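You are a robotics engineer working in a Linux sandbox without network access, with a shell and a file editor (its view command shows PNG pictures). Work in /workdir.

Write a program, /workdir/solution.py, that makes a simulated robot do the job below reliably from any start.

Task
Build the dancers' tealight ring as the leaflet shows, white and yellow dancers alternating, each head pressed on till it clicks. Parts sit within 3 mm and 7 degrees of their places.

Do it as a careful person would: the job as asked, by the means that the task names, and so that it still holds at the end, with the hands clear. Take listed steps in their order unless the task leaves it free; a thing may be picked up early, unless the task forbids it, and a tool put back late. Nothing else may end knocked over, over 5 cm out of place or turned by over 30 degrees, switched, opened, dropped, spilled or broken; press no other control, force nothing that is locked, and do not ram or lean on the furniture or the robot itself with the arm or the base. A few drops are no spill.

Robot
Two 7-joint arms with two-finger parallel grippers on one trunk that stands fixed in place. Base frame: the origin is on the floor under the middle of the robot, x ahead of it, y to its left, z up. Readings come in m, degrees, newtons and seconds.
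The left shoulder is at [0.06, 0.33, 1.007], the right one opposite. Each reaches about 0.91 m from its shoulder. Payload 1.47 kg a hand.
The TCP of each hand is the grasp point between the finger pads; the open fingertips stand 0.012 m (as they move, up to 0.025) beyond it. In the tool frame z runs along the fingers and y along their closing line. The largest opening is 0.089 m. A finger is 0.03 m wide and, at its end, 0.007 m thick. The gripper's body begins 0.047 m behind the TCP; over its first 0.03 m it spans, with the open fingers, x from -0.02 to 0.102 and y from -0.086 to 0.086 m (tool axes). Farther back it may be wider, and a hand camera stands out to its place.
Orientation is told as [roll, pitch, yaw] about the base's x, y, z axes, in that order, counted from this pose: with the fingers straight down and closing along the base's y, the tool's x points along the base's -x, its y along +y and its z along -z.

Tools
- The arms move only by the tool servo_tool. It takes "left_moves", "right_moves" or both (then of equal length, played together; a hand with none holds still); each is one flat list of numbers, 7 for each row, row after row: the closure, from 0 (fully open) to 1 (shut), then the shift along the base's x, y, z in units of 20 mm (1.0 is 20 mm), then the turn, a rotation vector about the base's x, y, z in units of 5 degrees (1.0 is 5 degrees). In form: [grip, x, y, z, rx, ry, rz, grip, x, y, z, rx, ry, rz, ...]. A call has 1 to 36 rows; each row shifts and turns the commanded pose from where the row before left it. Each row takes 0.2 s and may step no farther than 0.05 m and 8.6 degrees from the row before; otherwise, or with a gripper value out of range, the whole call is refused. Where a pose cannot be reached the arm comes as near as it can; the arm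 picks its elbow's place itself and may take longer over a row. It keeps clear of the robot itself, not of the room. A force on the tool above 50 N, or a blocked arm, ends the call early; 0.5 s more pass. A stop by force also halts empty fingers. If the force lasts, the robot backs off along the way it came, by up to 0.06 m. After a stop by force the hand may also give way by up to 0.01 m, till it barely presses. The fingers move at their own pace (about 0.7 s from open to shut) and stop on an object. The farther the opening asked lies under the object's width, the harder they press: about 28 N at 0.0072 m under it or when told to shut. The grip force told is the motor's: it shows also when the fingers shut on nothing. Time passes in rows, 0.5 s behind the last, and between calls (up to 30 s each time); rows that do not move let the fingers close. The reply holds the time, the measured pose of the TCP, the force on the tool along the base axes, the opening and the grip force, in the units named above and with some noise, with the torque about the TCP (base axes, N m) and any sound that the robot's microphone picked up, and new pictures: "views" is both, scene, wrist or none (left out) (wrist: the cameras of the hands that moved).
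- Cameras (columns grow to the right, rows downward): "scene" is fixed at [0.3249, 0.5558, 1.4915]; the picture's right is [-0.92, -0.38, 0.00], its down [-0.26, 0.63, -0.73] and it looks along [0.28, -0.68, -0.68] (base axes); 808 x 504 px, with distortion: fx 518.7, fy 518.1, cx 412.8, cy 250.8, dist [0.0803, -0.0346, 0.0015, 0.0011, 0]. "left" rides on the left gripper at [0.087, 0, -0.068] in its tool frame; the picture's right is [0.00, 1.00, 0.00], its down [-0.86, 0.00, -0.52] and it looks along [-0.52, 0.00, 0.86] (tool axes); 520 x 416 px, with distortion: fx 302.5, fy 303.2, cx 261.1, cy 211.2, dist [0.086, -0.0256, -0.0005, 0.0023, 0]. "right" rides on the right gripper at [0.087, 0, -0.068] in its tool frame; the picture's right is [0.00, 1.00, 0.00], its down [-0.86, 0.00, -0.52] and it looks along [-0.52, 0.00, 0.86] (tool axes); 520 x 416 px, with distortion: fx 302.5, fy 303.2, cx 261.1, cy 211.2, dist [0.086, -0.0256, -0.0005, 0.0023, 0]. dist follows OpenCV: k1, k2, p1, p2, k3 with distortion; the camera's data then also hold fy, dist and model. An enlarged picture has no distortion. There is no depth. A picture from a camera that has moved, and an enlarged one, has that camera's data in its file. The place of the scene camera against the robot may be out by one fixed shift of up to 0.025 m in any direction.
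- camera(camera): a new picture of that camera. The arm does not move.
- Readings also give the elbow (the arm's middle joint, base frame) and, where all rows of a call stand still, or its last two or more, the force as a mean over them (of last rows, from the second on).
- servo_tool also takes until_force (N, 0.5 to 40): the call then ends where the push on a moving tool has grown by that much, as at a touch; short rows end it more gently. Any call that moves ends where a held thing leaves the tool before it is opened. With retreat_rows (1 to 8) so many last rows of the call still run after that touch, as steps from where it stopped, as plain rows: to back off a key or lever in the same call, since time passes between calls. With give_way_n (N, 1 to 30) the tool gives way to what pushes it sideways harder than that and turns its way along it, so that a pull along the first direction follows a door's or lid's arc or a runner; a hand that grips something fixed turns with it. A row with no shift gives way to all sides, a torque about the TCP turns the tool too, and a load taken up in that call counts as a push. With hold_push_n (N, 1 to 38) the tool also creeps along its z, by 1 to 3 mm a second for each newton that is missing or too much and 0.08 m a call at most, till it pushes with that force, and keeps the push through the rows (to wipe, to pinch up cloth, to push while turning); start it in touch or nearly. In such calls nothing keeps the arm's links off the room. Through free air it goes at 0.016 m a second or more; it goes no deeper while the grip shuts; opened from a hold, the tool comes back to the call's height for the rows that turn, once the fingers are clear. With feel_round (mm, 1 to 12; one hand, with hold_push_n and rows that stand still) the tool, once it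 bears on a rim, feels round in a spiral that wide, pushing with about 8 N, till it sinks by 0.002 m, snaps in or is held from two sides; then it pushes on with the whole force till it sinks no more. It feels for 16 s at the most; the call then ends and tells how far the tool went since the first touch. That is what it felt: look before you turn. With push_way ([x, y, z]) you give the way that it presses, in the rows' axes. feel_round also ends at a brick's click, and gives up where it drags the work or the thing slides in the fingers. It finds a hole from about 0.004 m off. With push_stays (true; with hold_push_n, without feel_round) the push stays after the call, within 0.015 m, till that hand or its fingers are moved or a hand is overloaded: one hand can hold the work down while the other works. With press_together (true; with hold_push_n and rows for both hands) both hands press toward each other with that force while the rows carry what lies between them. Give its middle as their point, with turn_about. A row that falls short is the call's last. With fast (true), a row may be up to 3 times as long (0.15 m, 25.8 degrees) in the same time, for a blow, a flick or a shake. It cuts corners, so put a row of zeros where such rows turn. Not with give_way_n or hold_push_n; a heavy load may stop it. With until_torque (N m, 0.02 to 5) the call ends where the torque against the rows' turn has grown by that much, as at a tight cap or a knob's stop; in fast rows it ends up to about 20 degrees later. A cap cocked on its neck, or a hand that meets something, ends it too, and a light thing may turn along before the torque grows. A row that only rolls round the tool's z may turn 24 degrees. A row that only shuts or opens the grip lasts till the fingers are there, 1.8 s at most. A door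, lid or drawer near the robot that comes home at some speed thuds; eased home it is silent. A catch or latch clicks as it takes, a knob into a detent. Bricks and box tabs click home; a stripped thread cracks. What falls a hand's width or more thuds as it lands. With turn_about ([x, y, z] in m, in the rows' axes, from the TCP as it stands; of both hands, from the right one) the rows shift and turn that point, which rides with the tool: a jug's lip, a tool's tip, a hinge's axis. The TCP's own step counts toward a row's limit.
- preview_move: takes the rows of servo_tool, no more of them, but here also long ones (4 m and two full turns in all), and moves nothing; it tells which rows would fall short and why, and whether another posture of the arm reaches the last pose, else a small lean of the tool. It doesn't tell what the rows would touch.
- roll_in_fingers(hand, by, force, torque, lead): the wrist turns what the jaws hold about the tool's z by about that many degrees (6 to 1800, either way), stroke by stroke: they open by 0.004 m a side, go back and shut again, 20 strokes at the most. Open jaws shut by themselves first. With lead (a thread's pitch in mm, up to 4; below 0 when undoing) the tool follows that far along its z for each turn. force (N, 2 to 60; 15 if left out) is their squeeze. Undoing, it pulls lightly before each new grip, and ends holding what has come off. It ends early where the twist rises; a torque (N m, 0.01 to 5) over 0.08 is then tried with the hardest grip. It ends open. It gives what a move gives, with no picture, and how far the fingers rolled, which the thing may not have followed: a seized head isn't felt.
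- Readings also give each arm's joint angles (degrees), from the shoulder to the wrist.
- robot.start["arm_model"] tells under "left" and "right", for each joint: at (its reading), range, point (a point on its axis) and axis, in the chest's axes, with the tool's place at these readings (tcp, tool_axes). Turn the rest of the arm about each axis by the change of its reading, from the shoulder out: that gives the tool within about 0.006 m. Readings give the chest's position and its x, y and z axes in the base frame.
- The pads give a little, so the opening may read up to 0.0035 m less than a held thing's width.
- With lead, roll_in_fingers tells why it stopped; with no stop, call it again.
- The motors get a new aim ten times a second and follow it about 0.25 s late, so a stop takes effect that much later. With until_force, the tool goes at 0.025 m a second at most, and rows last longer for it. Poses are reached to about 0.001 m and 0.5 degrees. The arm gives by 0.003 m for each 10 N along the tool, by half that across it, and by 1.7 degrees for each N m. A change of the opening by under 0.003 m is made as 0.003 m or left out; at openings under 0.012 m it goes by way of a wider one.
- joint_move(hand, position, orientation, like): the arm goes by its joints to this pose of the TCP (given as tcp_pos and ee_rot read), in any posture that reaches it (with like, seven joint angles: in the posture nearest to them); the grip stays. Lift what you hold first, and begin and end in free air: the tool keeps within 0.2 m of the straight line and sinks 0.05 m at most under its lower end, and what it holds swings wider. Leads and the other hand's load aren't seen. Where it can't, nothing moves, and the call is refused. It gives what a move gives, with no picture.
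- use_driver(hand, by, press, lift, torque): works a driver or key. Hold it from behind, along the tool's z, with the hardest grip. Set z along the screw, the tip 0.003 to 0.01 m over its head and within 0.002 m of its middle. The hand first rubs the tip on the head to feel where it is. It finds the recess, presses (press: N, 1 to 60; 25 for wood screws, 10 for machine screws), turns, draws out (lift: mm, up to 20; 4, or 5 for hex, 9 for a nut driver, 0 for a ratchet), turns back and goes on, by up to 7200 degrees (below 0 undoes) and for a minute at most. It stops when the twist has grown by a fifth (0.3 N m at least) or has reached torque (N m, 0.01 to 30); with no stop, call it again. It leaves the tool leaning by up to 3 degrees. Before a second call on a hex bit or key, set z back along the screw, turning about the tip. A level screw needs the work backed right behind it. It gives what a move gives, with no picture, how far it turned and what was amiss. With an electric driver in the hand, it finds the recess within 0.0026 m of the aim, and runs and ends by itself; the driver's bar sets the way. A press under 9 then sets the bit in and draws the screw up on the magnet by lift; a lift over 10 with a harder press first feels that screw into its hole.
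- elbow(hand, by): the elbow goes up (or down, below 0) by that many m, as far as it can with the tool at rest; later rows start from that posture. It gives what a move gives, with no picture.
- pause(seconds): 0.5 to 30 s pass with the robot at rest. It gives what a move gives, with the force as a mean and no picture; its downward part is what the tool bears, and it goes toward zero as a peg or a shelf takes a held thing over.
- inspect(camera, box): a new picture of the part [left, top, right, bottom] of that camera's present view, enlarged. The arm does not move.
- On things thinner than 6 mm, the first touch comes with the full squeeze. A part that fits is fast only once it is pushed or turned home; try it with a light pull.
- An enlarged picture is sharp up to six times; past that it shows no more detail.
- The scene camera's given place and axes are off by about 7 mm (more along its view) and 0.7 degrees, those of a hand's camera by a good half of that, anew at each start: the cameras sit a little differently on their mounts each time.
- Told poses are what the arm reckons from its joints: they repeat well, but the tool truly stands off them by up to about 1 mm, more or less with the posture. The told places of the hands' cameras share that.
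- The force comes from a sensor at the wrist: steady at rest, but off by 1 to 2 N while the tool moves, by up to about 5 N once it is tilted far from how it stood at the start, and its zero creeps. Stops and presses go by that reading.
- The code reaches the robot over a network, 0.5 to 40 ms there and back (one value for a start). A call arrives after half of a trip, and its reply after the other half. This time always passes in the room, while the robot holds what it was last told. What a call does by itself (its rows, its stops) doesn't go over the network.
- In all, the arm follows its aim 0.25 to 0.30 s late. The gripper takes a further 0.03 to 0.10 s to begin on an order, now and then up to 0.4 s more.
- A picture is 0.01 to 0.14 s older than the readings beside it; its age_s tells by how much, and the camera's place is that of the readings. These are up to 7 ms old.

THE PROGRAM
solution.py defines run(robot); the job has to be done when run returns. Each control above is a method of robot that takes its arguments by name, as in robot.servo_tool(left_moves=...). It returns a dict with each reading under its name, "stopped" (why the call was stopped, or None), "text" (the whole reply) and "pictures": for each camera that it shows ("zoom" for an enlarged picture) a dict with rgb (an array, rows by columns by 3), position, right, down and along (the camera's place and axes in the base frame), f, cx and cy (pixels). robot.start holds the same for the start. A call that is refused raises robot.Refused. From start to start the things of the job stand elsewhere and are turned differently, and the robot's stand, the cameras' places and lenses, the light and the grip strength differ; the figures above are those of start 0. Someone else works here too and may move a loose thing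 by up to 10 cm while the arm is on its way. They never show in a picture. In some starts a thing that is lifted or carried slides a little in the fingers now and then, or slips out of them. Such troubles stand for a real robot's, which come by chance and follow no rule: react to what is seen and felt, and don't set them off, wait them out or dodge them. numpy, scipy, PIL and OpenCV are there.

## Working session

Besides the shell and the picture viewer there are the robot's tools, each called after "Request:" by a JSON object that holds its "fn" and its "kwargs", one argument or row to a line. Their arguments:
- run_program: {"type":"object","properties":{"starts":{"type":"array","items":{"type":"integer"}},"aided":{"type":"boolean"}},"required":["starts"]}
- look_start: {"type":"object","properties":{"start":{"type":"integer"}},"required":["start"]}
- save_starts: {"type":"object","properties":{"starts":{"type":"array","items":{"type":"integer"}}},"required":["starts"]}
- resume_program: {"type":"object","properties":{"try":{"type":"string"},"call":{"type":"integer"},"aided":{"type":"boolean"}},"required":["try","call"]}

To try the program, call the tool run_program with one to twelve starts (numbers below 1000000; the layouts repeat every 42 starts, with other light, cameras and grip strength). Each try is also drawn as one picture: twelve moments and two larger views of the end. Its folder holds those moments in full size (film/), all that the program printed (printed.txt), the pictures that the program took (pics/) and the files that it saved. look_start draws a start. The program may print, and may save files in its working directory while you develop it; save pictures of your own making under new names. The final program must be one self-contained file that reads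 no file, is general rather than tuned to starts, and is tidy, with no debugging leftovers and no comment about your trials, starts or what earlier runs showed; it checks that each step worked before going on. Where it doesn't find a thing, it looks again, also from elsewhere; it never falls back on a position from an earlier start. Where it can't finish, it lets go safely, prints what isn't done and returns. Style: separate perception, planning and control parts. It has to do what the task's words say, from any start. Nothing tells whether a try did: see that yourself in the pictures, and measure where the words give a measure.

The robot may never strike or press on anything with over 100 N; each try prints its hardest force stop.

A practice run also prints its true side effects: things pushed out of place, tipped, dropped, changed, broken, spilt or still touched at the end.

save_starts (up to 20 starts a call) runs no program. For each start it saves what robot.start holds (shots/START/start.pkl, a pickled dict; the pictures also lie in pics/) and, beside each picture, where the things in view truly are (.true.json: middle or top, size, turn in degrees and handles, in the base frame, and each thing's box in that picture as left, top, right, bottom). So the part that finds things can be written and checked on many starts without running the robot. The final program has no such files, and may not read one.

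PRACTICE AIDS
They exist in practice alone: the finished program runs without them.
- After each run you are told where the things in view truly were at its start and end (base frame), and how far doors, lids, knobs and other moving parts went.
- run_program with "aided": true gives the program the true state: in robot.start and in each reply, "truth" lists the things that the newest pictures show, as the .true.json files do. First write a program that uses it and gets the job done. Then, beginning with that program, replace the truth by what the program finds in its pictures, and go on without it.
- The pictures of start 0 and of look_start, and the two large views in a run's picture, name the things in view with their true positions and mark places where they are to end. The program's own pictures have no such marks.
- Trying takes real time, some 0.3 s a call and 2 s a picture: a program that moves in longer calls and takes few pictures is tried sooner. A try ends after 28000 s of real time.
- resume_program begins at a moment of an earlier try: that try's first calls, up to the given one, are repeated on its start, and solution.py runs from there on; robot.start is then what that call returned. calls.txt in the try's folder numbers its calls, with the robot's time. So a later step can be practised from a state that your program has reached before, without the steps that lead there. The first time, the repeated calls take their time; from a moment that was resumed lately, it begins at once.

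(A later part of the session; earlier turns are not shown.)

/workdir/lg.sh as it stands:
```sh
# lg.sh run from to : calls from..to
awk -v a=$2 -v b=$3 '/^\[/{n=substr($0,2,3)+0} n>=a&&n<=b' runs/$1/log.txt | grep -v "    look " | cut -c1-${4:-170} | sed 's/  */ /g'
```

```bash
cd /workdir && bash lg.sh 035_start139 531 561 200 | grep -v "transfer\|two_look" ; bash lg.sh 035_start139 655 673 200 | grep -v "transfer\|two_look"; bash lg.sh 035_start176 505 520 200 | grep -v "transfer\|two_look"
```

```text
[531 715.5] with_hole_known 90 [[(62, -0.13), (68, -0.02), (36, -0.29)], [(36, 0.61)]] (0.0s)
[532 719.0] . servo l 2r g0.00 d[ 0. 0. 20.] -> [0.4115 0.0088 0.8827] F [ 0.6 -0.5 0.1] w 0.0889 
[533 720.4] . servo l 2r g0.56 d[0. 0. 0.] -> [0.4115 0.0088 0.8824] F [ 0.4 -0.3 0.2] w 0.0393 
[534 721.7] . joint l -> [0.3854 0.0707 0.8895] F [ 0.7 -0.5 0.7] w 0.0393 
[535 721.7] confirmed head [0.3807 0.0805 0.7503] lean 90.0 yaw 22.3 sc 0.00 | err [-0.3 -0.5 0.3] tilt 90 yaw 22.0 (0.0s)
[536 723.3] . servo l 5r g0.56 d[ -0.5 -0.9 -115. ] -> [0.3846 0.0693 0.7973] F [ 0.1 -0.3 0.4] w 0.0393 
[537 723.3] confirmed head [0.3811 0.0804 0.7503] lean 90.0 yaw 22.3 sc 0.00 | err [ 0.1 -0.6 0.3] tilt 90 yaw 22.0 (0.1s)
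[538 724.3] . servo l 2r g0.56 d[ 1.6 1.1 -15.6] -> [0.3856 0.0704 0.7899] F [ 0.2 -0.5 0.4] w 0.0393 
[539 725.9] . servo l 2r g0.56 d[ -0.4 -1.1 -41.2] {'until_force': 8} -> [0.3848 0.07 0.7692] F [ 0. -0.3 0.6] w 0.0387 
[540 727.2] . servo l 2r g1.00 d[0. 0. 0.] -> [0.3849 0.0698 0.7696] F [ 0.5 -0.7 1.4] w 0.0187 
[541 728.7] . servo l 5r g1.00 d[ 0. 0. 18.8] -> [0.3845 0.0691 0.7845] F [ 0.3 -0.4 0. ] w 0.0187 
[542 730.4] . servo l 6r g1.00 d[ 0. 0. 126.4] -> [0.3848 0.0695 0.8895] F [ 0.5 -0.4 0.2] w 0.0187 
[543 730.4] in_hand head [0.3807 0.08 0.8706] lean 90.5 yaw -29.8 sc 0.80 | err [ 0.7 -1. 0.6] tilt 90 yaw 23.0 change [-0.1 -0.4 -0.4] (0.1s)
[544 732.1] . joint l -> [0.3987 0.1093 0.8996] F [ 0.3 -0.9 0.6] w 0.0187 
[545 733.6] . joint l -> [0.4154 0.135 0.9158] F [-0.2 -0.9 0.3] w 0.0187 
[546 735.2] . joint l -> [0.4413 0.1399 0.9028] F [ 0.1 -1. 0.4] w 0.0187 
[547 736.7] . joint l -> [0.4494 0.1207 0.8849] F [ 0.4 -0.8 0.7] w 0.0187 
[548 736.7] in_hand head [0.4664 0.1304 0.8733] lean 0.8 yaw -150.1 sc 0.86 | err [-0.6 -0.6 0.3] tilt 1 yaw 51.0 change [0.1 0.4 0.8] (0.1s)
[549 738.6] . servo l 6r g1.00 d[ -0.6 -0.6 -136.4] -> [0.4491 0.12 0.7714] F [ 0.1 -0.7 0.4] w 0.0187 
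[550 739.5] . servo l 2r g1.00 d[ -0.4 0.3 -12.4] {'until_force': 3} -> [0.4493 0.1199 0.7652] F [ 0.2 -0.8 0.8] w 0.0187 
[551 740.6] . servo l 2r g0.73 d[0. 0. 0.] -> [0.4493 0.1198 0.7652] F [ 0.2 -0.9 0.7] w 0.0239 
[552 741.8] . servo l 2r g0.66 d[0. 0. 0.] -> [0.4493 0.1199 0.7652] F [ 0.3 -0.9 0.6] w 0.0299 
[553 742.7] . servo l 2r g0.66 d[ 0. 0. 40.] -> [0.449 0.1205 0.7845] F [ 0.2 -0.8 0.6] w 0.0299 
[553 742.7] ==== STEP filled 13 real 775
[554 744.5] . servo l 6r g0.66 d[ 0. 0. 120.1] -> [0.4487 0.1206 0.8848] F [ 0.3 -0.8 0.7] w 0.0299 
[555 746.2] . joint l -> [0.4499 0.1426 0.8998] F [ 0.2 -0.9 0.6] w 0.0299 
[556 747.9] . joint l -> [0.4417 0.1414 0.9143] F [ 0.2 -0.4 0.6] w 0.0299 
[557 749.5] . joint l -> [0.4498 0.1189 0.9001] F [ 0.7 -0.6 0.4] w 0.0299 
[558 751.2] . joint l -> [0.4684 0.0904 0.8942] F [ 0.6 -0.4 0.7] w 0.0299 
[560 753.2] . joint l -> [0.5053 0.1298 0.8941] F [ 0.3 -0.3 0.6] w 0.0299 
[561 753.2] studied head [0.4774 0.1353 0.7511] lean 90.0 yaw -73.3 sc 0.32 | err [-3.6 -2.7 1.1] tilt 90 yaw 117.0 (0.6s)
[655 889.1] confirmed head [0.4816 0.1375 0.7501] lean 90.0 yaw -64.4 sc 0.00 | err [ 0.6 -0.5 0.1] tilt 90 yaw 117.0 (0.0s)
[656 890.7] . servo l 5r g0.56 d[ 0.4 0. -115.2] -> [0.4915 0.1428 0.7969] F [ 0.5 -0.2 0.9] w 0.0393 
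[657 890.7] confirmed head [0.4816 0.1373 0.7501] lean 90.0 yaw -64.4 sc 0.00 | err [ 0.6 -0.7 0.1] tilt 90 yaw 117.0 (0.0s)
[658 891.7] . servo l 2r g0.56 d[ 0.6 -1.2 -15.1] -> [0.4917 0.1414 0.7896] F [ 0.3 -0.4 0.9] w 0.0393 
[659 893.2] . servo l 2r g0.56 d[ 0.2 1.6 -40.9] {'until_force': 8} -> [0.4921 0.1423 0.7694] F [ 0.1 -0.5 0.4] w 0.0393 
[660 894.5] . servo l 2r g1.00 d[0. 0. 0.] -> [0.4921 0.1424 0.7695] F [ 0.1 -0.6 0.7] w 0.0187 
[661 896.1] . servo l 5r g1.00 d[ 0. 0. 18.8] -> [0.492 0.1426 0.7844] F [ 0.3 -0.3 0.3] w 0.0187 
[662 897.8] . servo l 6r g1.00 d[ 0. 0. 126.6] -> [0.4919 0.1421 0.8906] F [ 0.6 -0.4 0.5] w 0.0187 
[663 897.8] in_hand head [0.4813 0.1374 0.8718] lean 90.1 yaw 25.3 sc 0.86 | err [ 0.3 -0.6 0.8] tilt 90 yaw 117.0 change [-0.1 -0.3 -0.6] (0.1s)
[664 899.8] . joint l -> [0.4433 0.1984 0.8973] F [ 0.3 -1.2 0.5] w 0.0187 
[665 901.6] . joint l -> [0.4615 0.1247 0.8851] F [ 0.2 -1.3 0.8] w 0.0187 
[666 901.6] in_hand head [0.4782 0.1342 0.8734] lean 0.2 yaw -150.1 sc 0.86 | err [-0.8 -0.8 0.4] tilt 1 yaw 58.0 change [0. 0.5 0.4] (0.1s)
[667 903.4] . servo l 6r g1.00 d[ -0.3 -0.2 -136.2] -> [0.4616 0.1247 0.7709] F [ 0.3 -1.2 0.6] w 0.0187 
[668 904.4] . servo l 2r g1.00 d[ -0.7 -0.4 -10.6] {'until_force': 3} -> [0.4613 0.1241 0.7658] F [ 0. -1.4 0.6] w 0.0187 
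[669 905.5] . servo l 2r g0.73 d[0. 0. 0.] -> [0.4615 0.1245 0.7661] F [ 0.2 -1.4 0.9] w 0.0239 
[670 906.6] . servo l 2r g0.66 d[0. 0. 0.] -> [0.4615 0.1245 0.7661] F [ 0.3 -1.5 0.9] w 0.0299 
[671 907.5] . servo l 2r g0.66 d[ 0. 0. 40.] -> [0.4605 0.1248 0.7859] F [ 0.1 -1.1 0.5] w 0.0299 
[671 907.5] ==== STEP filled 14 real 949
[672 909.1] . servo l 5r g0.66 d[ 0. 0. 123.4] -> [0.4612 0.1246 0.8847] F [ 0.1 -1.2 0.6] w 0.0299 
[673 911.1] . joint l -> [0.4486 0.1463 0.8931] F [ 0.2 -1.6 0.5] w 0.0299 
[505 681.3] . servo l 2r g0.56 d[ 0.5 -0.3 -36. ] {'until_force': 8} -> [ 0.4689 -0.2471 0.7669] F [0.6 0.5 0.2] w 0.0389 
[506 682.9] . servo l 2r g1.00 d[0. 0. 0.] -> [ 0.4689 -0.247 0.7669] F [0.5 0.6 0.1] w 0.0188 
[507 684.4] . servo l 5r g1.00 d[ 0. 0. 18.8] -> [ 0.4688 -0.2473 0.7824] F [0.5 0.4 0.1] w 0.0188 
[508 686.2] . servo l 6r g1.00 d[ 0. 0. 127.2] -> [ 0.4686 -0.2472 0.8881] F [0.5 0.5 0. ] w 0.0188 
[509 686.2] in_hand head [ 0.4832 -0.2473 0.8699] lean 89.9 yaw -148.7 sc 0.88 | err [ 0.2 -0.3 -1.1] tilt 91 yaw 89.0 change [0.1 0. 0.8] (0.1s)
[510 688.3] . joint l -> [ 0.4633 -0.1978 0.8891] F [0.4 0.4 0. ] w 0.0188 
[511 690.2] . joint l -> [ 0.4453 -0.153 0.8885] F [0.1 0.5 0. ] w 0.0188 
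[512 692.2] . joint l -> [ 0.4172 -0.1171 0.8885] F [0.1 0.2 0. ] w 0.0188 
[513 692.2] in_hand head [ 0.4329 -0.1076 0.8729] lean 0.2 yaw 30.3 sc 0.81 | err [ 1.9 1.4 -1.1] tilt 1 yaw -72.0 change [0.2 0.4 0.9] (0.1s)
[514 694.1] . servo l 6r g1.00 d[ -1.1 -0.4 -134.4] -> [ 0.4156 -0.1168 0.7766] F [0.2 0.2 0.3] w 0.0188 
[515 695.1] . servo l 2r g1.00 d[ 1.4 -1.3 -12.1] {'until_force': 3} -> [ 0.4163 -0.1183 0.7705] F [0.1 0.3 0.1] w 0.0188 
[516 696.2] . servo l 2r g0.73 d[0. 0. 0.] -> [ 0.4163 -0.1183 0.7705] F [0.2 0.2 0.2] w 0.0241 
[517 697.4] . servo l 2r g0.66 d[0. 0. 0.] -> [ 0.4163 -0.1183 0.7705] F [0.2 0.3 0.2] w 0.03 
[518 698.3] . servo l 2r g0.66 d[ 0. 0. 40.] -> [ 0.416 -0.1178 0.7907] F [ 0.3 0.3 -0.2] w 0.03 
[518 698.3] ==== STEP filled 13 real 763
[519 700.0] . servo l 5r g0.66 d[ 0. 0. 122.1] -> [ 0.4167 -0.1182 0.888 ] F [0.3 0.3 0. ] w 0.03 
[520 702.5] . joint l -> [0.4998 0.3113 1.0504] F [-0.1 0. -0.2] w 0.03 
```

```bash
cd /workdir && sed -n 60,285p src/b_shapes.py
```

```text
    grid = np.stack(np.meshgrid(*sides, indexing="ij"), axis=-1).reshape(-1, 3)
    return grid[(np.isclose(grid, low) | np.isclose(grid, high)).any(axis=1)]


class Shape:
    """What the cameras and the planner need to know of a thing.

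    edges(eye) gives the points and directions of the lines seen from a place. spots(eye)
    gives points of the thing's main colour and, if it has one, of its second. tints bounds
    these colours: the logarithms of red and of blue over green, less the table top's.
    """

    def __init__(self, name, width, height, cloud, tints):
        self.name, self.width, self.height = name, width * MM, height * MM
        self.cloud, self.tints = cloud, np.array(tints, float).reshape(-1, 2, 2)
        self.middle = UP * self.height / 2
        self.bounds = np.array([cloud.min(axis=0) - 1e-6, cloud.max(axis=0) + 1e-6])

    def has_colour(self, tints, rank):
        return ((tints >= self.tints[rank, :, 0]) & (tints <= self.tints[rank, :, 1])).all(axis=-1)

    def hides(self, points, eye):
        """Which of the points the thing covers from the eye; all is in its own frame."""
        ways = unit(eye - points) + 1e-9
        walls = (self.bounds[:, None] - points) / ways
        first, last = np.maximum(walls.min(axis=0).max(axis=1), MM), walls.max(axis=0).min(axis=1)
        met = last > first
        steps = first[met, None] + (last - first)[met, None] * np.linspace(0, 1, 20) ** 1.5
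        met[met] = self.contains(points[met, None] + ways[met, None] * steps[..., None]).any(axis=1)
        return met

    def contains(self, points):
        return np.hypot(points[..., 0], points[..., 1]) < self.width / 2

    def lying(self):
        """The attitudes in which the thing can be laid down, its top toward x."""
        return [turn(Y_AXIS, 90)]

    def resting(self, rot):
        """The pose, turned so, on a floor at height zero with the middle over the origin."""
        return Pose(at_height(-rot @ self.middle, -(self.cloud @ rot[2]).min()), rot)


class Round(Shape):
    """A turned part, given in mm by its outline, the circles on its top and a tip on it."""

    def __init__(self, name, outline, circles, tints, spot_radius, tip=()):
        corners = np.array([(0, 0, 0), *((r, 0, z) for r, z in (*outline, *tip)),
                            (0, 0, (tip or outline)[-1][1])], float)
        dense = np.vstack([corners, dotted(corners[:-1], corners[1:], 2.0)[0]])
        cloud = np.concatenate([ring(r * MM, z * MM, max(1, int(3.2 * r)))[0] for r, _, z in dense])
        super().__init__(name, 2 * corners[:, 0].max(), outline[-1][1], cloud, tints)
        self.body = lathe(outline, 60)
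        self.tip = lathe(tip, 16) if tip else None
        self.circles, self.spot_radius = circles, spot_radius * MM

    def edges(self, eye):
        pieces = [silhouette(self.body, eye, 56)]
        if eye[2] > self.height:
            pieces += [ring(radius * MM, z * MM, 36) for radius, z in self.circles]
            if self.tip is not None:
                pieces.append(silhouette(self.tip, eye, 10))
        return joined(pieces)

    def spots(self, eye):
        ahead = unit(eye - self.middle)
        if self.tip is not None and ahead[2] > 0.4:
            return [ring(self.spot_radius, self.height, 8)[0], ring(MM, self.height + 7 * MM, 4)[0]]
        return [self.middle + ring(self.spot_radius, 0, 8)[0] @ swing_onto(UP, ahead).T]

    def standing(self):
        return [np.eye(3)]

    def leaning(self):
        return [turn(heading(way), 14) for way in range(0, 360, 45)]

    def toppled(self):
        lying = [turn(heading(yaw), 90) for yaw in range(0, 360, 15)]
        if self.tip is None:
            return lying + [turn(X_AXIS, 180)]
        return lying + [turn(heading(yaw), 137) for yaw in range(0, 360, 15)]


class Disc(Shape):
    SLOT_RADIUS, SLOT_LENGTH, SLOT_WIDTH = 61.1 * MM, 24.6 * MM, 8.55 * MM
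    RECESS_RADIUS, DEPTH = 23.35 * MM, 10 * MM

    def __init__(self):
        outline = [(80, 0), (80, 18), *((radius, 18) for radius in range(78, 23, -2))]
        super().__init__("disc", 160, 18, lathe(outline, 240), [(0.45, 1.2), (-0.3, 0.05)])
        half = np.array([(1, 1, 0), (-1, 1, 0), (-1, -1, 0), (1, -1, 0)]) / 2
        mouth = half * (self.SLOT_LENGTH, self.SLOT_WIDTH, 0) + UP * self.DEPTH
        self.lines = joined([ring(self.width / 2, self.height - MM, 72),
                             ring(self.RECESS_RADIUS, self.height, 30),
                             *(dotted_loop(self.slot(k).to_world(mouth), 2.7 * MM)
                               for k in range(6))])

    def slot(self, index):
        """The pose of a dancer that stands in this slot."""
        foot = at_height(heading(60.0 * index) * self.SLOT_RADIUS, self.height - self.DEPTH)
        return Pose(foot, turn(UP, 60.0 * index + 90))

    def edges(self, eye):
        return self.lines

    def spots(self, eye):
        return [ring(42 * MM, self.height, 12)[0]]

    def standing(self):
        return [turn(UP, yaw) for yaw in range(0, 60, 5)]


class Dancer(Shape):
    """A flat figure: x runs along its width, y through its thickness."""

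    THICKNESS, SHOULDERS = 8 * MM, 76 * MM
    ELBOWS, FOOT = (25.9 * MM, 58.6 * MM), (16 * MM, 13 * MM)
    HALF_OUTLINE = [(12, 0), (12, 10), (16, 10), (16, 14), (8.1, 14), (8.9, 30), (15.8, 30),
                    (11, 39), (25.9, 58.6), (15.8, 76)]
    ARM_WINDOW = [(9.1, 41.8), (21.4, 58.8), (13.6, 72), (2.5, 53)]
    LEG_WINDOW = [(4.1, 14), (4.9, 30), (-4.9, 30), (-4.1, 14)]
    HALF_BARS = [[(0, 3), (9.5, 3), (9.5, 12), (6.1, 14), (6.9, 31.5), (12.5, 31.5), (8.5, 40),
                  (23.6, 58.7), (14.7, 74.3), (0, 74.3)], [(8.5, 40), (0, 53), (12.5, 73)], [(0, 77), (0, 84)]]
    INLAYS = [[(9.6, 33.4), (0, 49), (-9.6, 33.4)], [(9.6, 72.6), (-9.6, 72.6), (0, 57)]]

    def __init__(self, name, tints):
        def mirrored(corners):
            return [(-x, z) for x, z in reversed(corners)]

        def in_space(corners):
            return np.array([(x, 0, z) for x, z in corners]) * MM

        outline = self.HALF_OUTLINE + mirrored(self.HALF_OUTLINE)
        cuts = [outline, self.ARM_WINDOW, mirrored(self.ARM_WINDOW), self.LEG_WINDOW]
        self.solid = np.zeros((400, 320), np.uint8)
        cv2.fillPoly(self.solid, [np.rint(np.array(cut) * 4 + (160, 40)).astype(np.int32)
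                                  for cut in cuts], 1)
        self.solid = cv2.erode(self.solid, np.ones((3, 3), np.uint8))
        self.cut = joined([dotted_loop(in_space(cut), 4 * MM) for cut in cuts])
        self.inlay = joined([dotted_loop(in_space(inlay), 3 * MM) for inlay in self.INLAYS])
        self.face = tuple(column[::2] for column in joined([self.cut, self.inlay]))
        self.bars = joined([dotted(in_space(bar[:-1]), in_space(bar[1:]), 6 * MM)
                            for half in self.HALF_BARS for bar in (half, mirrored(half))])[0]
        self.side = Y_AXIS * self.THICKNESS / 2
        corners = in_space(outline)
        self.across = dotted(corners - self.side, corners + self.side, 2.6 * MM)
        self.peg = lathe([(2.5, 76), (2.5, 84.5), (1.8, 86.3), (0.5, 87)], 16)
        rim = np.vstack([corners, dotted_loop(corners, 1.5 * MM)[0]])
        cloud = np.vstack([rim + share * self.side for share in (-1, -0.5, 0, 0.5, 1)] + [self.peg])
        super().__init__(name, 52, 87, cloud, tints)

    def edges(self, eye):
        near = self.side * np.sign(eye[1])
        pieces = [(self.cut[0] + near, self.cut[1]), (self.cut[0] - near, self.cut[1]), self.across]
        if abs(eye[1]) > 0.15 * np.linalg.norm(eye - self.middle):
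            pieces.append((self.inlay[0] + near, self.inlay[1]))
        peg = silhouette(self.peg, eye, 14)
        points, ways = joined(pieces + [tuple(column[peg[0][:, 2] > 78 * MM] for column in peg)])
        seen = ~self.hides(points, eye)
        return points[seen], ways[seen]

    def contains(self, points):
        return self.solid[(points[..., 2] / MM * 4 + 40.5).astype(int),
                          (points[..., 0] / MM * 4 + 160.5).astype(int)] > 0

    def spots(self, eye):
        upper = np.array([(6, 0, 75), (12, 0, 75), (17.5, 0, 69), (21, 0, 63)]) * MM
        near = self.side * np.sign(eye[1])
        body = np.vstack([upper, upper * (-1, 1, 1)]) + near / 2
        if abs(eye[1]) < 0.3 * np.linalg.norm(eye - self.middle):
            return [body]
        return [body, np.array([(0, 0, 68), (0, 0, 66), (0, 0, 40), (0, 0, 38)]) * MM + near]

    def standing(self):
        return [turn(UP, yaw) for yaw in range(0, 180, 10)]

    def lying(self):
        """Flat, and on the edge from foot to elbow."""
        return [turn(Y_AXIS, 90) @ turn(UP, 90), turn(Y_AXIS, bearing(np.subtract(self.ELBOWS, self.FOOT)))]


class Leaflet(Shape):
    """The stand's sloping sheet: y runs along its lower edge and x points behind it."""

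    SHEET, LEAN = (0.42, 0.30), 30

    def __init__(self):
        width, length = self.SHEET
        rise = turn(Y_AXIS, self.LEAN) @ UP * length
        self.corners = np.array([Y_AXIS * width / 2 * side + rise * top
                                 for side, top in ((1, 0), (-1, 0), (-1, 1), (1, 1))])
        across, up = np.meshgrid(np.arange(-width / 2, width / 2, 1.4 * MM), np.linspace(0, 1, 200))
        sheet = across.reshape(-1, 1) * Y_AXIS + up.reshape(-1, 1) * rise
        prop = sheet * (-1, 1, 1) + X_AXIS * 2 * rise[0]
        super().__init__("leaflet", width / MM, rise[2] / MM, np.vstack([sheet, prop]),
                         [(0.04, 0.2), (-0.1, 0.06)])
        self.lines = dotted_loop(self.corners, 12 * MM)

    def edges(self, eye):
        return self.lines

    def contains(self, points):
        return points[..., 2] < self.height * (1 - np.abs(points[..., 0] / self.corners[2, 0] - 1))

    def spots(self, eye):
        centre = self.corners.mean(axis=0)
        return [centre + 0.93 * (dotted_loop(self.corners, 50 * MM)[0] - centre)]

    def standing(self):
        return [turn(UP, yaw) for yaw in range(-45, 46, 3)]


DISC, LEAFLET = Disc(), Leaflet()
HOLDER = Round("holder", [(21.9, 0), (22.9, 1), (22.9, 23), (21.9, 24)], [(22.9, 23), (19.8, 22.8)],
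               [(0.05, 0.8), (-2.5, -0.35)], 16)
TEALIGHT = Round("tealight", [(18.4, 0), (19, 0.7), (19, 27), (18.3, 27.6)], [(18.8, 27.3)],
                 [(0.035, 0.2), (-0.16, 0.04), (0.15, 0.8), (-2.0, -0.2)], 12,
                 tip=[(2.5, 27.6), (4.35, 33.5), (0.4, 45)])
TUBE = Round("tube", [(26.5, 0), (26.5, 75)], [(26.5, 75), (24.3, 75)],
             [(0.04, 0.5), (-0.55, -0.07)], 21)
HEAD = Round("head", [(5.2, 0), (8, 2.2), (9.5, 5.4), (9.5, 13.6), (8, 16.8), (5.2, 19)], [],
             [(0.13, 0.34), (-0.42, -0.12)], 4)
WHITE = Dancer("white dancer", [(0.025, 0.19), (-0.15, 0.07), (0.2, 1.5), (-0.4, 0.1)])
YELLOW = Dancer("yellow dancer", [(0.05, 0.5), (-2.5, -0.45), (-1.5, 0.03), (-1.0, 0.1)])

# A seat: the part, its pose on the disc, how deep it goes in and the seat that guides it.
```

```bash
cd /workdir && sed -n 1,330p src/f_plan.py
```

```text
# ======================================================================================
# Planning: postures, free space, viewpoints, grips and places to put things.
# ======================================================================================

Stand = collections.namedtuple("Stand", "pose angles")
Grip = collections.namedtuple("Grip", "tool width cost")
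Approach = collections.namedtuple("Approach", "part tool hover cost")
Transfer = collections.namedtuple("Transfer", "arm grip opening pick put cost")


class Kinematics:
    """One arm's joints. Postures keep the elbow up, where it stays away from the wall."""

    FREE = [0, 1, 3, 4, 5, 6]
    SPARE_REACH, SPARE_ANGLE = 8 * MM, 8
    HOUSING = 0.058

    def __init__(self, start, hand):
        model = start["arm_model"][hand]
        chest = Pose(start["chest position"], np.array(start["chest axes"]).T)
        self.rest, self.limits = np.array(model["at"]), np.array(model["range"])
        self.points = chest.to_world(model["point"])
        self.axes = unit(np.array(model["axis"]) @ chest.rot.T)
        self.tool = chest @ Pose(model["tcp"], np.array(model["tool_axes"]).T)
        self.shoulder, elbow, wrist = self.points[[1, 3, 5]]
        self.span = np.linalg.norm(elbow - self.shoulder) + np.linalg.norm(wrist - elbow)
        offset = self.tool.to_local(wrist)
        self.wrist_back, self.wrist_aside = -offset[2], np.hypot(*offset[:2])

    def chain(self, angles):
        """The tool's pose and each joint's point and axis."""
        rot, pos = np.eye(3), np.zeros(3)
        points, axes = np.empty((2, 7, 3))
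        for k, change in enumerate(np.radians(angles - self.rest)):
            points[k], axes[k] = rot @ self.points[k] + pos, rot @ self.axes[k]
            rot = rot @ spin(self.axes[k] * change)
            pos = points[k] - rot @ self.points[k]
        return Pose(pos, rot) @ self.tool, points, axes

    def links(self, angles):
        """The middles of balls that cover the arm; the elbow's housing stands out sideways."""
        _, points, axes = self.chain(angles)
        housing, points = points[3] - self.HOUSING * axes[3], points[[1, 3, 5, 6]]
        return np.vstack([housing, points[1:], dotted(points[:-1], points[1:], 0.06)[0]])

    def reach_left(self, pose):
        shoulder = pose.to_local(self.shoulder)
        return self.span - np.hypot(np.hypot(*shoulder[:2]) - self.wrist_aside,
                                    shoulder[2] + self.wrist_back)

    def solve(self, pose):
        """The joint angles for a pose, or None."""
        if self.reach_left(pose) < self.SPARE_REACH:
            return None
        sense = np.sign(self.axes[0, 2])
        outward = bearing(pose.pos - self.wrist_back * pose.axis - self.shoulder)
        roll = wrap(outward - bearing(swing_onto(pose.axis, -UP) @ pose.rot[:, 0]))
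        lean = np.degrees(np.arctan2(pose.axis @ heading(outward), -pose.axis[2]))
        angles = np.array([sense * outward, 10, 0, 100, 0, 70 - lean, sense * roll])
        for _ in range(30):
            tool, points, axes = self.chain(angles)
            miss = np.append(pose.pos - tool.pos, 0.3 * np.radians(turn_between(tool.rot, pose.rot)))
            if np.abs(miss).max() < 1e-4:
                angles[6] = wrap(angles[6])
                inside = np.abs(angles - self.limits.mean(axis=1)) < np.ptp(self.limits, axis=1) / 2 \
                    - self.SPARE_ANGLE
                return angles if inside.all() and abs(angles[4]) < 100 else None
            slopes = np.vstack([np.cross(axes, tool.pos - points).T, 0.3 * axes.T])[:, self.FREE]
            step = np.linalg.solve(slopes.T @ slopes + 1e-5 * np.eye(6), slopes.T @ miss)
            angles[self.FREE] += np.degrees(step * min(1, 0.4 / np.abs(step).max()))
        return None


class Space:
    """A map of how high things stand, widened by several margins."""

    MARGINS = np.array([2, 4, 8, 12, 18]) * MM
    AMPLE = 2
    LINK_SIDE, LINK_BELOW = 0.085, 0.065

    def __init__(self, table, things, least_height=0.0):
        heights = np.maximum(table.ground, np.float32(least_height))
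        for thing in things:
            cloud = thing.cloud
            np.maximum.at(heights, map_cells(cloud), cloud[:, 2].astype(np.float32))

        def widened(margin):
            return cv2.dilate(heights, np.ones((2 * round(margin / CELL) + 1,) * 2, np.uint8))

        self.heights = np.array([widened(margin) for margin in self.MARGINS])
        self.for_links = widened(self.LINK_SIDE)

    def room(self, tool, opening):
        """How well a hand clears everything: from AMPLE down to 0, or -1 if it touches."""
        points, bulky = hand_points(round(opening, 3))
        points = tool.to_world(points)
        rows, columns = map_cells(points)
        for level in range(self.AMPLE, -1, -1):
            if (points[:, 2] > self.heights[level + 2 * bulky, rows, columns] + 1.2 * MM).all():
                return level
        return -1

    def clears(self, points):
        return bool((points[:, 2] > self.heights[self.AMPLE][map_cells(points)]).all())

    def clears_links(self, links):
        return bool((links[:, 2] - self.LINK_BELOW > self.for_links[map_cells(links)]).all())


class Airway:
    """Where an arm may swing about freely: above all loose things, off leaflet, wall and robot."""

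    SIGHT = turn(Y_AXIS, 9) @ CAMERA.axis

    def __init__(self, arm, space, other_links, opening, load=None):
        self.kinematics, self.space, self.other_links = arm.kinematics, space, other_links
        self.now, self.home, self.opening = arm.angles, arm.home.angles, opening
        self.load = np.empty((0, 3)) if load is None else load.cloud[::7]

    def allows(self, tool, angles, level=Space.AMPLE):
        links = self.kinematics.links(angles)
        gaps = np.linalg.norm(np.vstack([links, tool.pos])[:, None] - self.other_links, axis=2)
        return (self.space.room(tool, self.opening) >= level and self.space.clears_links(links)
                and self.space.clears(tool.to_world(self.load)) and gaps.min() > 0.19)

    def stand(self, tool):
        """The tool's pose with its posture, if the arm may be there."""
        angles = self.kinematics.solve(tool)
        return Stand(tool, angles) if angles is not None and self.allows(tool, angles) else None

    def is_open(self, start, end):
        count = int(np.abs(end - start)[:6].max() / 2.5 + abs(end - start)[6] / 12) + 3
        return all(self.allows(self.kinematics.chain(angles)[0], angles, level=1)
                   for angles in np.linspace(start, end, count)[1:-1])

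    def route(self, goal):
        """Stands that lead to the goal; the arm draws up toward its rest as far as need be."""
        folding = np.array([0, 1, 1, 1, 1, 1, 0])
        for share in (0, 0.12, 0.3, 0.6, 1):
            first, last = (angles + share * folding * (self.home - angles)
                           for angles in (self.now, goal.angles))
            for stops in ([(first + last) / 2], [first, last]) if share else ([],):
                way = [self.now, *stops, goal.angles]
                if all(self.is_open(a, b) for a, b in zip(way, way[1:])):
                    return [stand for a, b in zip(way, way[1:]) for stand in self.stages(a, b)]
        raise Trouble("there is no free way for the arm")

    def stages(self, start, end):
        """The stands along a way; close together for a slanting hand, so that the robot keeps to it."""
        slant = max(angle_between(self.kinematics.chain(angles)[0].axis, -UP) for angles in (start, end))
        count = int(np.abs(end - start).max() / 70) + 1 if slant > 20 else 1
        return [Stand(self.kinematics.chain(stop)[0], stop) for stop in np.linspace(start, end, count + 1)[1:]]

    def lift(self, tool):
        """How far the hand must rise for itself and its load to be well above all loose things."""
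        points = np.vstack([hand_points(round(self.opening, 3))[0], self.load])
        return CLUTTER + 14 * MM - tool.to_world(points)[:, 2].min()

    def hover(self, tool):
        """A stand above a working pose, drawn in a little if the arm is too short."""
        above = tool.shifted(UP * max(self.lift(tool), 0.01))
        inward = unit(at_height(self.kinematics.shoulder - tool.pos, 0))
        stands = (self.stand(above.shifted(inward * pull * MM)) for pull in (0, 10, 20, 30))
        return next((stand for stand in stands if stand), None)

    def aimed(self, point, rots, distance):
        """The first stand, of the hand turned in these ways, that has a point in clear view."""
        stands = (self.stand(Pose(point - rot @ (CAMERA.pos + self.SIGHT * distance), rot))
                  for rot in rots)
        return next((stand for stand in stands if stand), None)

    def viewpoint(self, point, way, distance):
        """A stand from which the camera sees a point from the given direction."""
        rot = swing_onto(FINGERS_DOWN @ self.SIGHT, -way) @ FINGERS_DOWN
        rots = sorted((turn(way, roll) @ rot for roll in range(0, 360, 20)), key=lambda rot: rot[2, 2])
        return self.aimed(point, [rot for rot in rots if rot[2, 2] < -0.45], distance)

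    def effort(self, stand, after=None):
        change = stand.angles - (after.angles if after else self.now)
        return float(np.abs(change * (1, 1, 1, 1, 1, 0.7, 0.3)).max())


def level_tool(side, pitch):
    """The hand pointing down with its camera to one side, then pitched to raise the camera."""
    return turn(UP, side - 180) @ turn(Y_AXIS, pitch) @ FINGERS_DOWN


def edge_grips():
    """Ways to hold a dancer by its edges; if it lies, with the fingers' foremost corners."""
    elbow, elbow_height = Dancer.ELBOWS
    result = []
    for pitch in (0, 15, -15):
        rot = level_tool(90, pitch)
        on_pads = UP * (fingertips(2 * elbow) - 1.5 * MM)
        result.append(Grip(Pose(UP * (elbow_height - 6 * MM) - rot @ on_pads, rot), 2 * elbow, 30))
    for (rank, (half, height)), short, pitch, sense in itertools.product(
            enumerate((Dancer.ELBOWS, Dancer.FOOT)), (1.6, 3.2), (30, 40, 50, 60, 75, 90, 110, 130), (1, -1)):
        rot = level_tool(90, sense * pitch)
        points, bulky = hand_points(round(2 * half, 3))
        points, toward = points[~bulky] @ rot.T, np.sign(rot[1, 2])
        depths = toward * points[:, 1]
        corner = points[depths > depths.max() - 4 * MM, 2].mean()
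        pos = UP * (height - corner) + Y_AXIS * toward * (Dancer.THICKNESS / 2 - short * MM - depths.max())
        result.append(Grip(Pose(pos, rot), 2 * half, 15 + 30 * rank + 10 * short + 0.3 * abs(pitch - 60)))
    return result


def end_grips(shape):
    """Ways to hold a lying round part by its ends, or a head aslant, which serve only to move it."""
    width, result = shape.height + MM, []
    sides = (45, 90, 135, 225, 270, 315) if shape is HEAD else (90, 270)
    for side, (pitch, aside) in itertools.product(sides, ((0, 0), (30, 4), (45, 6))):
        rot = turn(Y_AXIS, 90) @ level_tool(side, pitch)
        on_pads = np.array([-aside * MM, 0, fingertips(width) + shape.width / 2 - 13.5 * MM])
        result.append(Grip(Pose(shape.middle - rot @ on_pads, rot), width, 60 + side % 90 + aside))
    return result


@functools.lru_cache(maxsize=None)
def grips(shape):
    """Ways to hold a part across its axis or by its faces, the surest first.

    Each names a point on the axis, how far behind the fingertips it lies on the pads and its
    cost, then how far off their middle, and the hand's pitch. The disc is held between rim and recess.
    """
    if shape is DISC:
        width = 61 * MM
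        return [Grip(Pose((0, 49 * MM, 10.5 * MM + fingertips(width)), FINGERS_DOWN), width, 0)]
    width = Dancer.THICKNESS if isinstance(shape, Dancer) else shape.width
    spots, asides, pitches = {
        HEAD: ([(9.5, 6.5, 0), (9.5, 4, 10), (7, 4, 20), (12, 4, 30)], (0, 5, 8), (0, 15, 30, 45, 55, 60, 65)),
        HOLDER: ([(18, 6, 0), (12, 6, 10)], (0, 6), (0, 15, 30, 45, 55, 65, 90)),
        TEALIGHT: ([(20, 5, 0), (14, 6, 10)], (0, 6), (0, 15, 30, 45, 55, 65, 90)),
        TUBE: ([(60, 14, 0), (45, 14, 10), (55, 6, 40)], (0,), (0, 15, 30, 45, 55, 65, 90)),
    }.get(shape, ([(66, 9, 0), (71, 5, 40)], (0,), (0, 12, 24, 45, 60, 80, 100, 120)))
    asides, pitches = ({sign * size for size in sizes for sign in (1, -1)} for sizes in (asides, pitches))
    result = edge_grips() if isinstance(shape, Dancer) else []
    for (height, depth, cost), aside, pitch in itertools.product(spots, asides, pitches):
        rot = level_tool(180, pitch)
        on_pads = np.array([aside * MM, 0, fingertips(width) - depth * MM])
        result.append(Grip(Pose(UP * height * MM - rot @ on_pads, rot), width,
                           cost + 2 * abs(aside) + 0.1 * abs(pitch)))
    if isinstance(shape, Round):
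        result += [grip._replace(tool=grip.tool.turned(turn(X_AXIS, 180), shape.middle)) for grip in result]
        result += end_grips(shape) if shape.tip is None else []
    return sorted(result, key=lambda grip: grip.cost)


def touches():
    """Ways to bear on a point with the shut fingertips; a slanting hand may catch in a gap, so it comes last."""
    result = []
    for pitch in (0, 15, -15, 30, -30, 45):
        rot = level_tool(180, pitch)
        points = hand_points(0.0)[0] @ rot.T
        lowest = points[points[:, 2] < points[:, 2].min() + 0.1 * MM].mean(axis=0)
        result.append(Grip(Pose(-lowest, rot), 0.0, 0))
    return result


def depth_in_hand(shape, grip, back):
    """How far the hand must draw back, in a direction of the part's frame, to be clear of it."""
    hand = grip.tool.to_world(hand_points(round(grip.width, 3))[0])
    return (shape.cloud @ back).max() - (hand @ back).min() + 2 * MM


def alike_poses(shape, pose):
    """The poses in which a part looks and fits the same."""
    if isinstance(shape, Dancer):
        return [pose, pose @ Pose(rot=turn(UP, 180))]
    level = np.cross(pose.axis, UP)
    start = bearing(level @ pose.rot) + 90 if np.linalg.norm(level) > 0.05 else 0
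    return [pose @ Pose(rot=turn(UP, start + yaw)) for yaw in range(0, 360, 15)]


def is_handy(tool):
    """Whether a hand points down, by 22 degrees at least, with neither finger far above the other."""
    return tool.rot[2, 2] < -0.375 and abs(tool.rot[2, 1]) < 0.72


def best_approach(airway, space, parts, grip, gap):
    """The easiest way to have the hand, with this grip, at one of the part's rated poses."""
    kinematics, rated = airway.kinematics, []
    for part, extra in parts:
        tool = part @ grip.tool
        if not is_handy(tool) or kinematics.reach_left(tool) < kinematics.SPARE_REACH:
            continue
        tilt, reach = angle_between(tool.axis, -UP), kinematics.reach_left(tool)
        room, cant = space.room(tool, grip.width + 2 * gap), abs(tool.rot[2, 1])
        for distance in (0.012, 0.025, 0.04) if cant > 0.1 and room >= 0 else ():
            room = min(room, space.room(tool.shifted(way_out(tool) * distance), grip.width + 2 * gap))
        if room >= 0 and space.room(tool, grip.width) >= 0:
            roll = abs(wrap(bearing(tool.pos - kinematics.shoulder) - bearing(tool.rot[:, 0])))
            cost = (extra + 0.6 * tilt + 15 * (Space.AMPLE - room) + max(0, 0.03 - reach) / MM
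                    + 0.03 * roll + 0.5 * max(0, roll - 140) + 40 * cant + 200 * max(0, cant - 0.4))
            cost += 20 * max(0, -tool.pos[1] * np.sign(kinematics.shoulder[1]))
            rated.append((cost, len(rated), part, tool))
    for cost, _, part, tool in sorted(rated)[:12]:
        angles = kinematics.solve(tool)
        if angles is None or not space.clears_links(kinematics.links(angles)):
            continue
        hover = airway.hover(tool)
        if hover and np.abs(hover.angles - angles).max() < 45:
            return Approach(part, tool, hover, cost)
    return None


def elbow_room(shape):
    """How far from the disc's middle a loose part must lie for the hand to get at it."""
    return DISC.width / 2 + shape.width / 2 + 16 * MM


def crowds(part, centres, margin=16 * MM):
    """Whether a loose part is too near a disc at any of these places; racked dancers never are."""
    gaps = np.linalg.norm((part.cloud[:, None] - np.array(centres))[..., :2], axis=-1)
    margin *= 3 if isinstance(part.shape, Dancer) else 1
    return bool(gaps.min() < DISC.width / 2 + margin) and not is_racked(part)


class Planner:
    """Chooses arms, viewpoints, grips and places for the scene as it is known."""

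    GAPS, RELEASE = (10 * MM, 5 * MM, 3 * MM), 5 * MM

    def __init__(self, scene, arms):
        self.scene, self.arms = scene, arms
        self.sky = Space(scene.table, [scene.leaflet] if scene.leaflet else [], CLUTTER)
        self.dice, self.restlessness = np.random.default_rng(0), 0
```

```bash
cd /workdir && sed -n 330,640p src/f_plan.py
```

```text
    def whim(self):
        """A chance cost, raised after failures so that other ways get tried."""
        return self.restlessness * self.dice.random()

    def space(self, *but):
        return Space(self.scene.table, self.scene.things(*but))

    def airway(self, arm, opening=WIDEST, load=None):
        other = next(other for other in self.arms if other is not arm)
        resting = np.vstack([other.kinematics.links(other.home.angles),
                             other.home.pose.to_world([np.zeros(3), CAMERA.pos])])
        return Airway(arm, self.sky, resting, opening, load)

    def present_airway(self, arm):
        return self.airway(arm, arm.opening, arm.held and arm.held.part)

    def arms_for(self, point):
        return sorted(self.arms, key=lambda arm: apart(arm.kinematics.shoulder, point))

    def all_round(self, arm, point, distances=(0.22, 0.28, 0.34)):
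        """Stands that show a point with the hand turned every way, from near and far."""
        airway, stands = self.present_airway(arm), []
        outward = bearing(point - arm.kinematics.shoulder)
        for k, roll in enumerate((-150, -90, -30, 30, 90, 150)):
            pitches = ((0, 15, 30, 45, 60), (45, 30, 60, 15, 0))[k % 2]
            choices = (airway.aimed(point, [turn(heading(outward - 90), lean) @ level_tool(outward + roll, pitch)
                                            for pitch in pitches], distance)
                       for lean in (0, 20, 35) for distance in distances[::(1, -1, 1)[k % 3]])
            stands.append(next((stand for stand in choices if stand), None))
        return [stand for stand in stands if stand]

    def lookouts(self, arm, thing, sides, distance, slant, clear=True):
        """The stands, by side, that show a thing; if clear, with nothing in front of its middle."""
        airway, space, stands = self.present_airway(arm), self.space(thing), {}
        for side in sides:
            way = np.sin(np.radians(slant)) * heading(side) + np.cos(np.radians(slant)) * UP
            if not clear or space.clears(thing.middle + way * np.arange(0.02, distance, 4 * MM)[:, None]):
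                stands[side] = airway.viewpoint(thing.middle, way, distance)
        return {side: stand for side, stand in stands.items() if stand}

    def two_lookouts(self, thing, distances=(0.23, 0.30)):
        """An arm and two stands that show a thing from sides about square to each other."""
        sides = np.arange(0, 360, 30)
        if isinstance(thing.shape, Dancer) and thing.lean < 45:
            sides = bearing(thing.pose.rot[:, 0]) + np.arange(45, 360, 90)
        best, (near, far) = None, distances
        for distance, slant, clear in ((near, 38, True), (far, 38, True), (far, 20, True), (far, 20, False)):
            for arm in self.arms_for(thing.middle) if clear or not best else ():
                airway = self.present_airway(arm)
                stands = self.lookouts(arm, thing, sides, distance, slant, clear)
                for a, b in itertools.permutations(stands, 2):
                    skew = abs(abs(wrap(a - b)) - 90)
                    effort = airway.effort(stands[a]) + airway.effort(stands[b], after=stands[a])
                    cost = 10 * skew + effort + 300 * (38 - slant) / 18 + 4 * self.whim()
                    if best is None or cost < best[0]:
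                        best = cost, arm, [stands[a], stands[b]]
                if best and best[0] < 300:
                    return best[1:]
        if best is None:
            raise Trouble(f"the {thing.shape.name} cannot be seen from near")
        return best[1:]

    def end_lookouts(self, head):
        """An arm and a stand for each end of a lying head that can be seen squarely."""
        result = []
        for outward in (head.pose.axis, -head.pose.axis):
            sides = bearing(outward) + np.array([0, 20, -20])
            choices = ((arm, stand) for slant in (55, 42) for arm in self.arms_for(head.middle)
                       for stand in self.lookouts(arm, head, sides, 0.23, slant).values())
            result += itertools.islice(choices, 1)
        return result

    def onto_seat(self, seat):
        """Rated poses at a seat; the tealight is let go a little before it is home.

        A dancer must be held by its faces, as it swings between the fingers when held by its edges.
        """
        poses = alike_poses(seat.shape, self.scene.at_seat(seat).pose)
        lifts = (6, 9, 12) if seat.shape is TEALIGHT else (0,)
        targets = [(pose.shifted(UP * lift * MM), 4 * lift + self.whim())
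                   for pose in poses for lift in lifts]
        return lambda grip: [] if seat in SLOTS and grip.width > 2 * Dancer.THICKNESS else targets

    def onto_table(self, shape, rots, spots):
        """Rated poses on free spots, raised as far as the fingers need to clear the table."""
        def targets(grip):
            result = []
            for rot in rots:
                if not is_handy(Pose(rot=rot) @ grip.tool):
                    continue
                pose = shape.resting(rot)
                lowest = (pose @ grip.tool).to_world(hand_points(round(grip.width, 3))[0])[:, 2].min()
                lift = max(0, 1.5 * MM - lowest)
                if lift < 8 * MM:
                    result += [(pose.shifted(spot + UP * lift), 8 * lift / MM + 3 * rank + self.whim())
                               for rank, spot in enumerate(spots)]
            return result
        return targets

    def onto_free_spots(self, part, kept_clear, seat=None):
        """Sets of targets on the table, the most useful first.

        These are upright ones from which a seat can be served, any upright ones, and lying
        ones from which the part can be stood up.
        """
        shape, space, spots = part.shape, self.space(part), self.free_spots(part, kept_clear)
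        rots = [turn(UP, yaw) for yaw in range(0, 360, 30)]
        if seat:
            yield self.onto_table(shape, rots, [spot for spot in spots if self.transfer(
                Thing(shape, Pose(spot)), self.onto_seat(seat), space)])
        upright = self.onto_table(shape, rots, spots)
        yield upright
        ways = sorted(range(-150, 181, 30), key=lambda way: abs(way) + self.whim())
        for way, spot, lying in itertools.product(ways, spots, shape.lying()):
            rot = turn(UP, way + 180) @ lying
            if self.transfer(Thing(shape, shape.resting(rot).shifted(spot)), upright, space):
                yield self.onto_table(shape, [rot, rot @ turn(UP, 180)], [spot])

    def taking(self, arm, shape, grip, starts, space, gap):
        if grip.width + 2 * gap > WIDEST:
            return None
        airway = self.airway(arm, grip.width + 2 * gap, Thing(shape, grip.tool.inverse()))
        return best_approach(airway, space, starts, grip, gap)

    def placing(self, arm, shape, grip, targets, space):
        return self.taking(arm, shape, grip, targets(grip), space, self.RELEASE)

    def transfer(self, part, targets, space=None):
        """The easiest way for either arm to carry a part to one of the targets, or None."""
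        space, best = space or self.space(part), None
        starts = [(pose, self.whim()) for pose in alike_poses(part.shape, part.pose)]
        fitting = [grip for grip in grips(part.shape)
                   if all(any(is_handy(pose @ grip.tool) for pose, _ in poses)
                          for poses in (starts, targets(grip)))]
        for gap in self.GAPS:
            for grip, arm in itertools.product(fitting, self.arms_for(part.middle)):
                bound = best.cost - grip.cost if best else np.inf
                if bound <= 0:
                    break
                pick = self.taking(arm, part.shape, grip, starts, space, gap)
                put = pick and pick.cost < bound and self.placing(arm, part.shape, grip, targets, space)
                if put and pick.cost + put.cost < bound:
                    best = Transfer(arm, grip, grip.width + 2 * gap, pick, put,
                                    grip.cost + pick.cost + put.cost)
            if best:
                return best
        return None

    def can_take(self, part, space):
        starts = [(pose, 0) for pose in alike_poses(part.shape, part.pose)]
        return any(self.taking(arm, part.shape, grip, starts, space, self.GAPS[-1])
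                   for grip in grips(part.shape) for arm in self.arms)

    def hindrances(self, part):
        """The movable things round a part, each with its seat if it has one.

        First come those whose going would free the part, loose before seated, then the nearest.
        Nothing is to be taken out of the ring in vain.
        """
        scene, rated = self.scene, []
        seats = [seat for seat in scene.filled if (seat in SLOTS or seat.shape is TUBE)
                 and all(other.base is not seat for other in scene.filled)]
        cleared = self.space(part, *seats, *scene.loose)
        if not (self.can_take(part, cleared) or self.dragging(part, cleared)):
            seats = []
        for other, seat in [*((other, None) for other in scene.loose if other is not part),
                            *((scene.at_seat(seat), seat) for seat in seats)]:
            gap = apart(other.middle, part.middle)
            if gap < 0.13:
                frees = self.can_take(part, self.space(part, seat or other))
                rated.append((gap + 0.05 * bool(seat) - frees, len(rated), other, seat))
        return [entry[2:] for entry in sorted(rated)]

    def slides(self, part, space):
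        """Where a fallen dancer would lie flat after a straight slide; near and open places first."""
        shape, normal, cloud, rated = part.shape, part.pose.rot[:, 1], part.cloud[::4], []
        flat = shape.resting(swing_onto(normal, np.copysign(UP, normal[2])) @ part.pose.rot)

        def snags(shift):
            return np.mean(space.heights[0][map_cells(cloud + shift)] > cloud[:, 2] + 3 * MM)

        for way in range(0, 360, 10):
            for shift in heading(way) * np.arange(0.01, 0.2, 0.01)[:, None]:
                pose = flat.shifted(at_height(part.middle + shift, 0))
                cells = map_cells(pose.to_world(shape.cloud[::4]))
                if snags(shift) > snags(0) + 0.06 or not self.scene.table.inland[cells].min() > 0.02:
                    break
                under = space.heights[:, cells[0], cells[1]]
                floor = under[0].max()
                if np.mean(under[0] > floor - MM) > 0.7 and floor < cloud[:, 2].min() + 3 * MM:
                    cost = np.linalg.norm(shift) + 0.015 * np.sum(under.max(axis=1) > floor + MM)
                    rated.append(Thing(shape, pose.shifted(UP * floor), -cost - MM * self.whim()))
        return distinct(rated, 30, 0.02)

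    def dragging(self, part, space):
        """A way to draw a fallen dancer, under the shut fingertips, to where a hand can take it."""
        if not isinstance(part.shape, Dancer) or part.lean < 45:
            return None
        cloud, poses = part.cloud, []
        for rank, height in enumerate((38 * MM, 66 * MM, 10 * MM)):
            spot = part.pose.to_world(UP * height)
            top = cloud[np.linalg.norm((cloud - spot)[:, :2], axis=1) < 14 * MM, 2].max()
            poses += [(Pose(at_height(spot, top), turn(UP, yaw)), 20 * rank + self.whim())
                      for yaw in range(0, 360, 15)]
        ends = [end for end in self.slides(part, space) if self.can_take(end, space)]
        for grip, end in itertools.product(touches(), ends):
            shift = end.middle - part.middle
            way = np.linspace(0, shift, int(np.linalg.norm(shift) / 0.015) + 2)
            clear = [(pose, cost) for pose, cost in poses
                     if all(space.room(pose.shifted(step) @ grip.tool, 0.0) >= 0 for step in way)]
            for arm in self.arms_for(part.middle):
                airway = self.airway(arm, 0.03)
                start = best_approach(airway, space, clear, grip, 0)
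                if start and best_approach(airway, space, [(start.part.shifted(shift), 0)], grip, 0):
                    return arm, start, end
        return None

    def aside(self, part, kept_clear, seat=None):
        """A way to carry a part to a free spot, or None."""
        space = self.space(part)
        if not self.can_take(part, space):
            return None
        transfers = (self.transfer(part, targets, space)
                     for targets in self.onto_free_spots(part, kept_clear, seat))
        return next((transfer for transfer in transfers if transfer), None)

    def shifting(self, place):
        """A way to carry the disc to a place without turning it."""
        disc, (grip,), gap = self.scene.disc, grips(DISC), 8.5 * MM
        space, choices = self.space(disc), []
        for arm, pose, flip in itertools.product(self.arms, alike_poses(DISC, disc.pose), (0, 180)):
            held = grip._replace(tool=grip.tool @ Pose(rot=turn(UP, flip)))
            airway = self.airway(arm, grip.width + 2 * gap)
            pick = best_approach(airway, space, [(pose, 0)], held, gap)
            put = pick and best_approach(airway, space, [(Pose(place, pose.rot), 0)], held, gap)
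            if put:
                choices.append(Transfer(arm, held, grip.width + 2 * gap, pick, put, pick.cost + put.cost))
        if not choices:
            raise Trouble("no hand can move the disc")
        return min(choices, key=lambda transfer: transfer.cost)

    def pressing(self, seat):
        """An arm and its approach for bearing straight down on a head with the shut fingertips."""
        head, space, choices = self.scene.at_seat(seat), self.space(), []
        grip = Grip(Pose(UP * (HEAD.height + 4 * MM + fingertips(0)), FINGERS_DOWN), 0, 0)
        for arm in self.arms:
            poses = [(pose, 0.1 * np.linalg.norm(turn_between(arm.pose.rot, pose.rot @ FINGERS_DOWN))
                      + 30 * apart(arm.pose.pos, pose.pos) + self.whim())
                     for pose in alike_poses(HEAD, head.pose)]
            approach = best_approach(self.airway(arm, 0.03), space, poses, grip, 0)
            if approach:
                choices.append((approach.cost, len(choices), arm, approach))
        if not choices:
            raise Trouble("no hand reaches a head to press it on")
        return min(choices)[2:]

    def free_spots(self, part, kept_clear):
        """Level places with room for a part: the best few for either arm and for both."""
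        table, radius = self.scene.table, max(part.shape.width, part.shape.height) / 2

        def distances(point):
            return np.linalg.norm((MAP - point)[..., :2], axis=-1)

        window = np.ones((2 * int((radius + 14 * MM) / CELL) + 1,) * 2, np.uint8)
        level = cv2.morphologyEx(table.ground, cv2.MORPH_GRADIENT, window) < MM
        inland, gap = table.inland, depths(self.space(part).heights[0] < MAT + 2 * MM) - radius
        good = level & (table.ground < MAT + MM) & (inland > 0.06) & (gap > 0.02)
        for point in kept_clear:
            good &= distances(point) > elbow_room(part.shape) + 0.03
        cost = 0.2 * distances(part.middle) + 3 * np.maximum(0, 0.07 - gap) + np.maximum(0, 0.12 - inland)
        strains = [2 * np.maximum(0, abs(distances(arm.kinematics.shoulder) - 0.5) - 0.08)
                   for arm in self.arms]
        spots = []
        for strain in (*strains, sum(strains)):
            spots += distinct([Thing(part.shape, Pose(point + UP * z), -price) for point, z, price
                               in zip(*(field[good][::7] for field in (MAP, table.ground, cost + strain)))],
                              2, 0.06)
        return [spot.pose.pos for spot in distinct(spots, 6, 0.03)]

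    def disc_place(self):
        """Where the disc should stand so that the hands reach all its slots."""
        table, disc = self.scene.table, self.scene.disc

        slots = np.array([disc.pose.rot @ slot.pose.pos for slot in SLOTS])

        def spare(points, arm):
            far = np.linalg.norm((points[..., None, :] + slots - arm.shoulder)[..., :2], axis=-1).max(axis=-1)
            return arm.span + arm.wrist_aside - far

        def strain(points):
            left, right = (spare(points, arm.kinematics) for arm in self.arms)
            return 10 * np.maximum(0, 0.04 - left) + 2 * np.maximum(0, 0.02 - right)

        if strain(disc.middle) < 0.1:
            return disc.pose.pos
        points = MAP[depths(table.top & (table.ground < TABLE + MM)) > DISC.width / 2 + 10 * MM][::7]
        points = np.vstack([points + UP * TABLE, disc.pose.pos])
        moved = np.linalg.norm(points - disc.pose.pos, axis=1)
        cost = strain(points) + 0.3 * moved + 0.05 * (moved > MM)
        for part in self.scene.loose:
            gap = np.linalg.norm((points - part.middle)[:, :2], axis=1) - elbow_room(part.shape)
            cost += (gap < 0) * (10 if isinstance(part.shape, Dancer) else 0.04)
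        return points[cost.argmin()]
```

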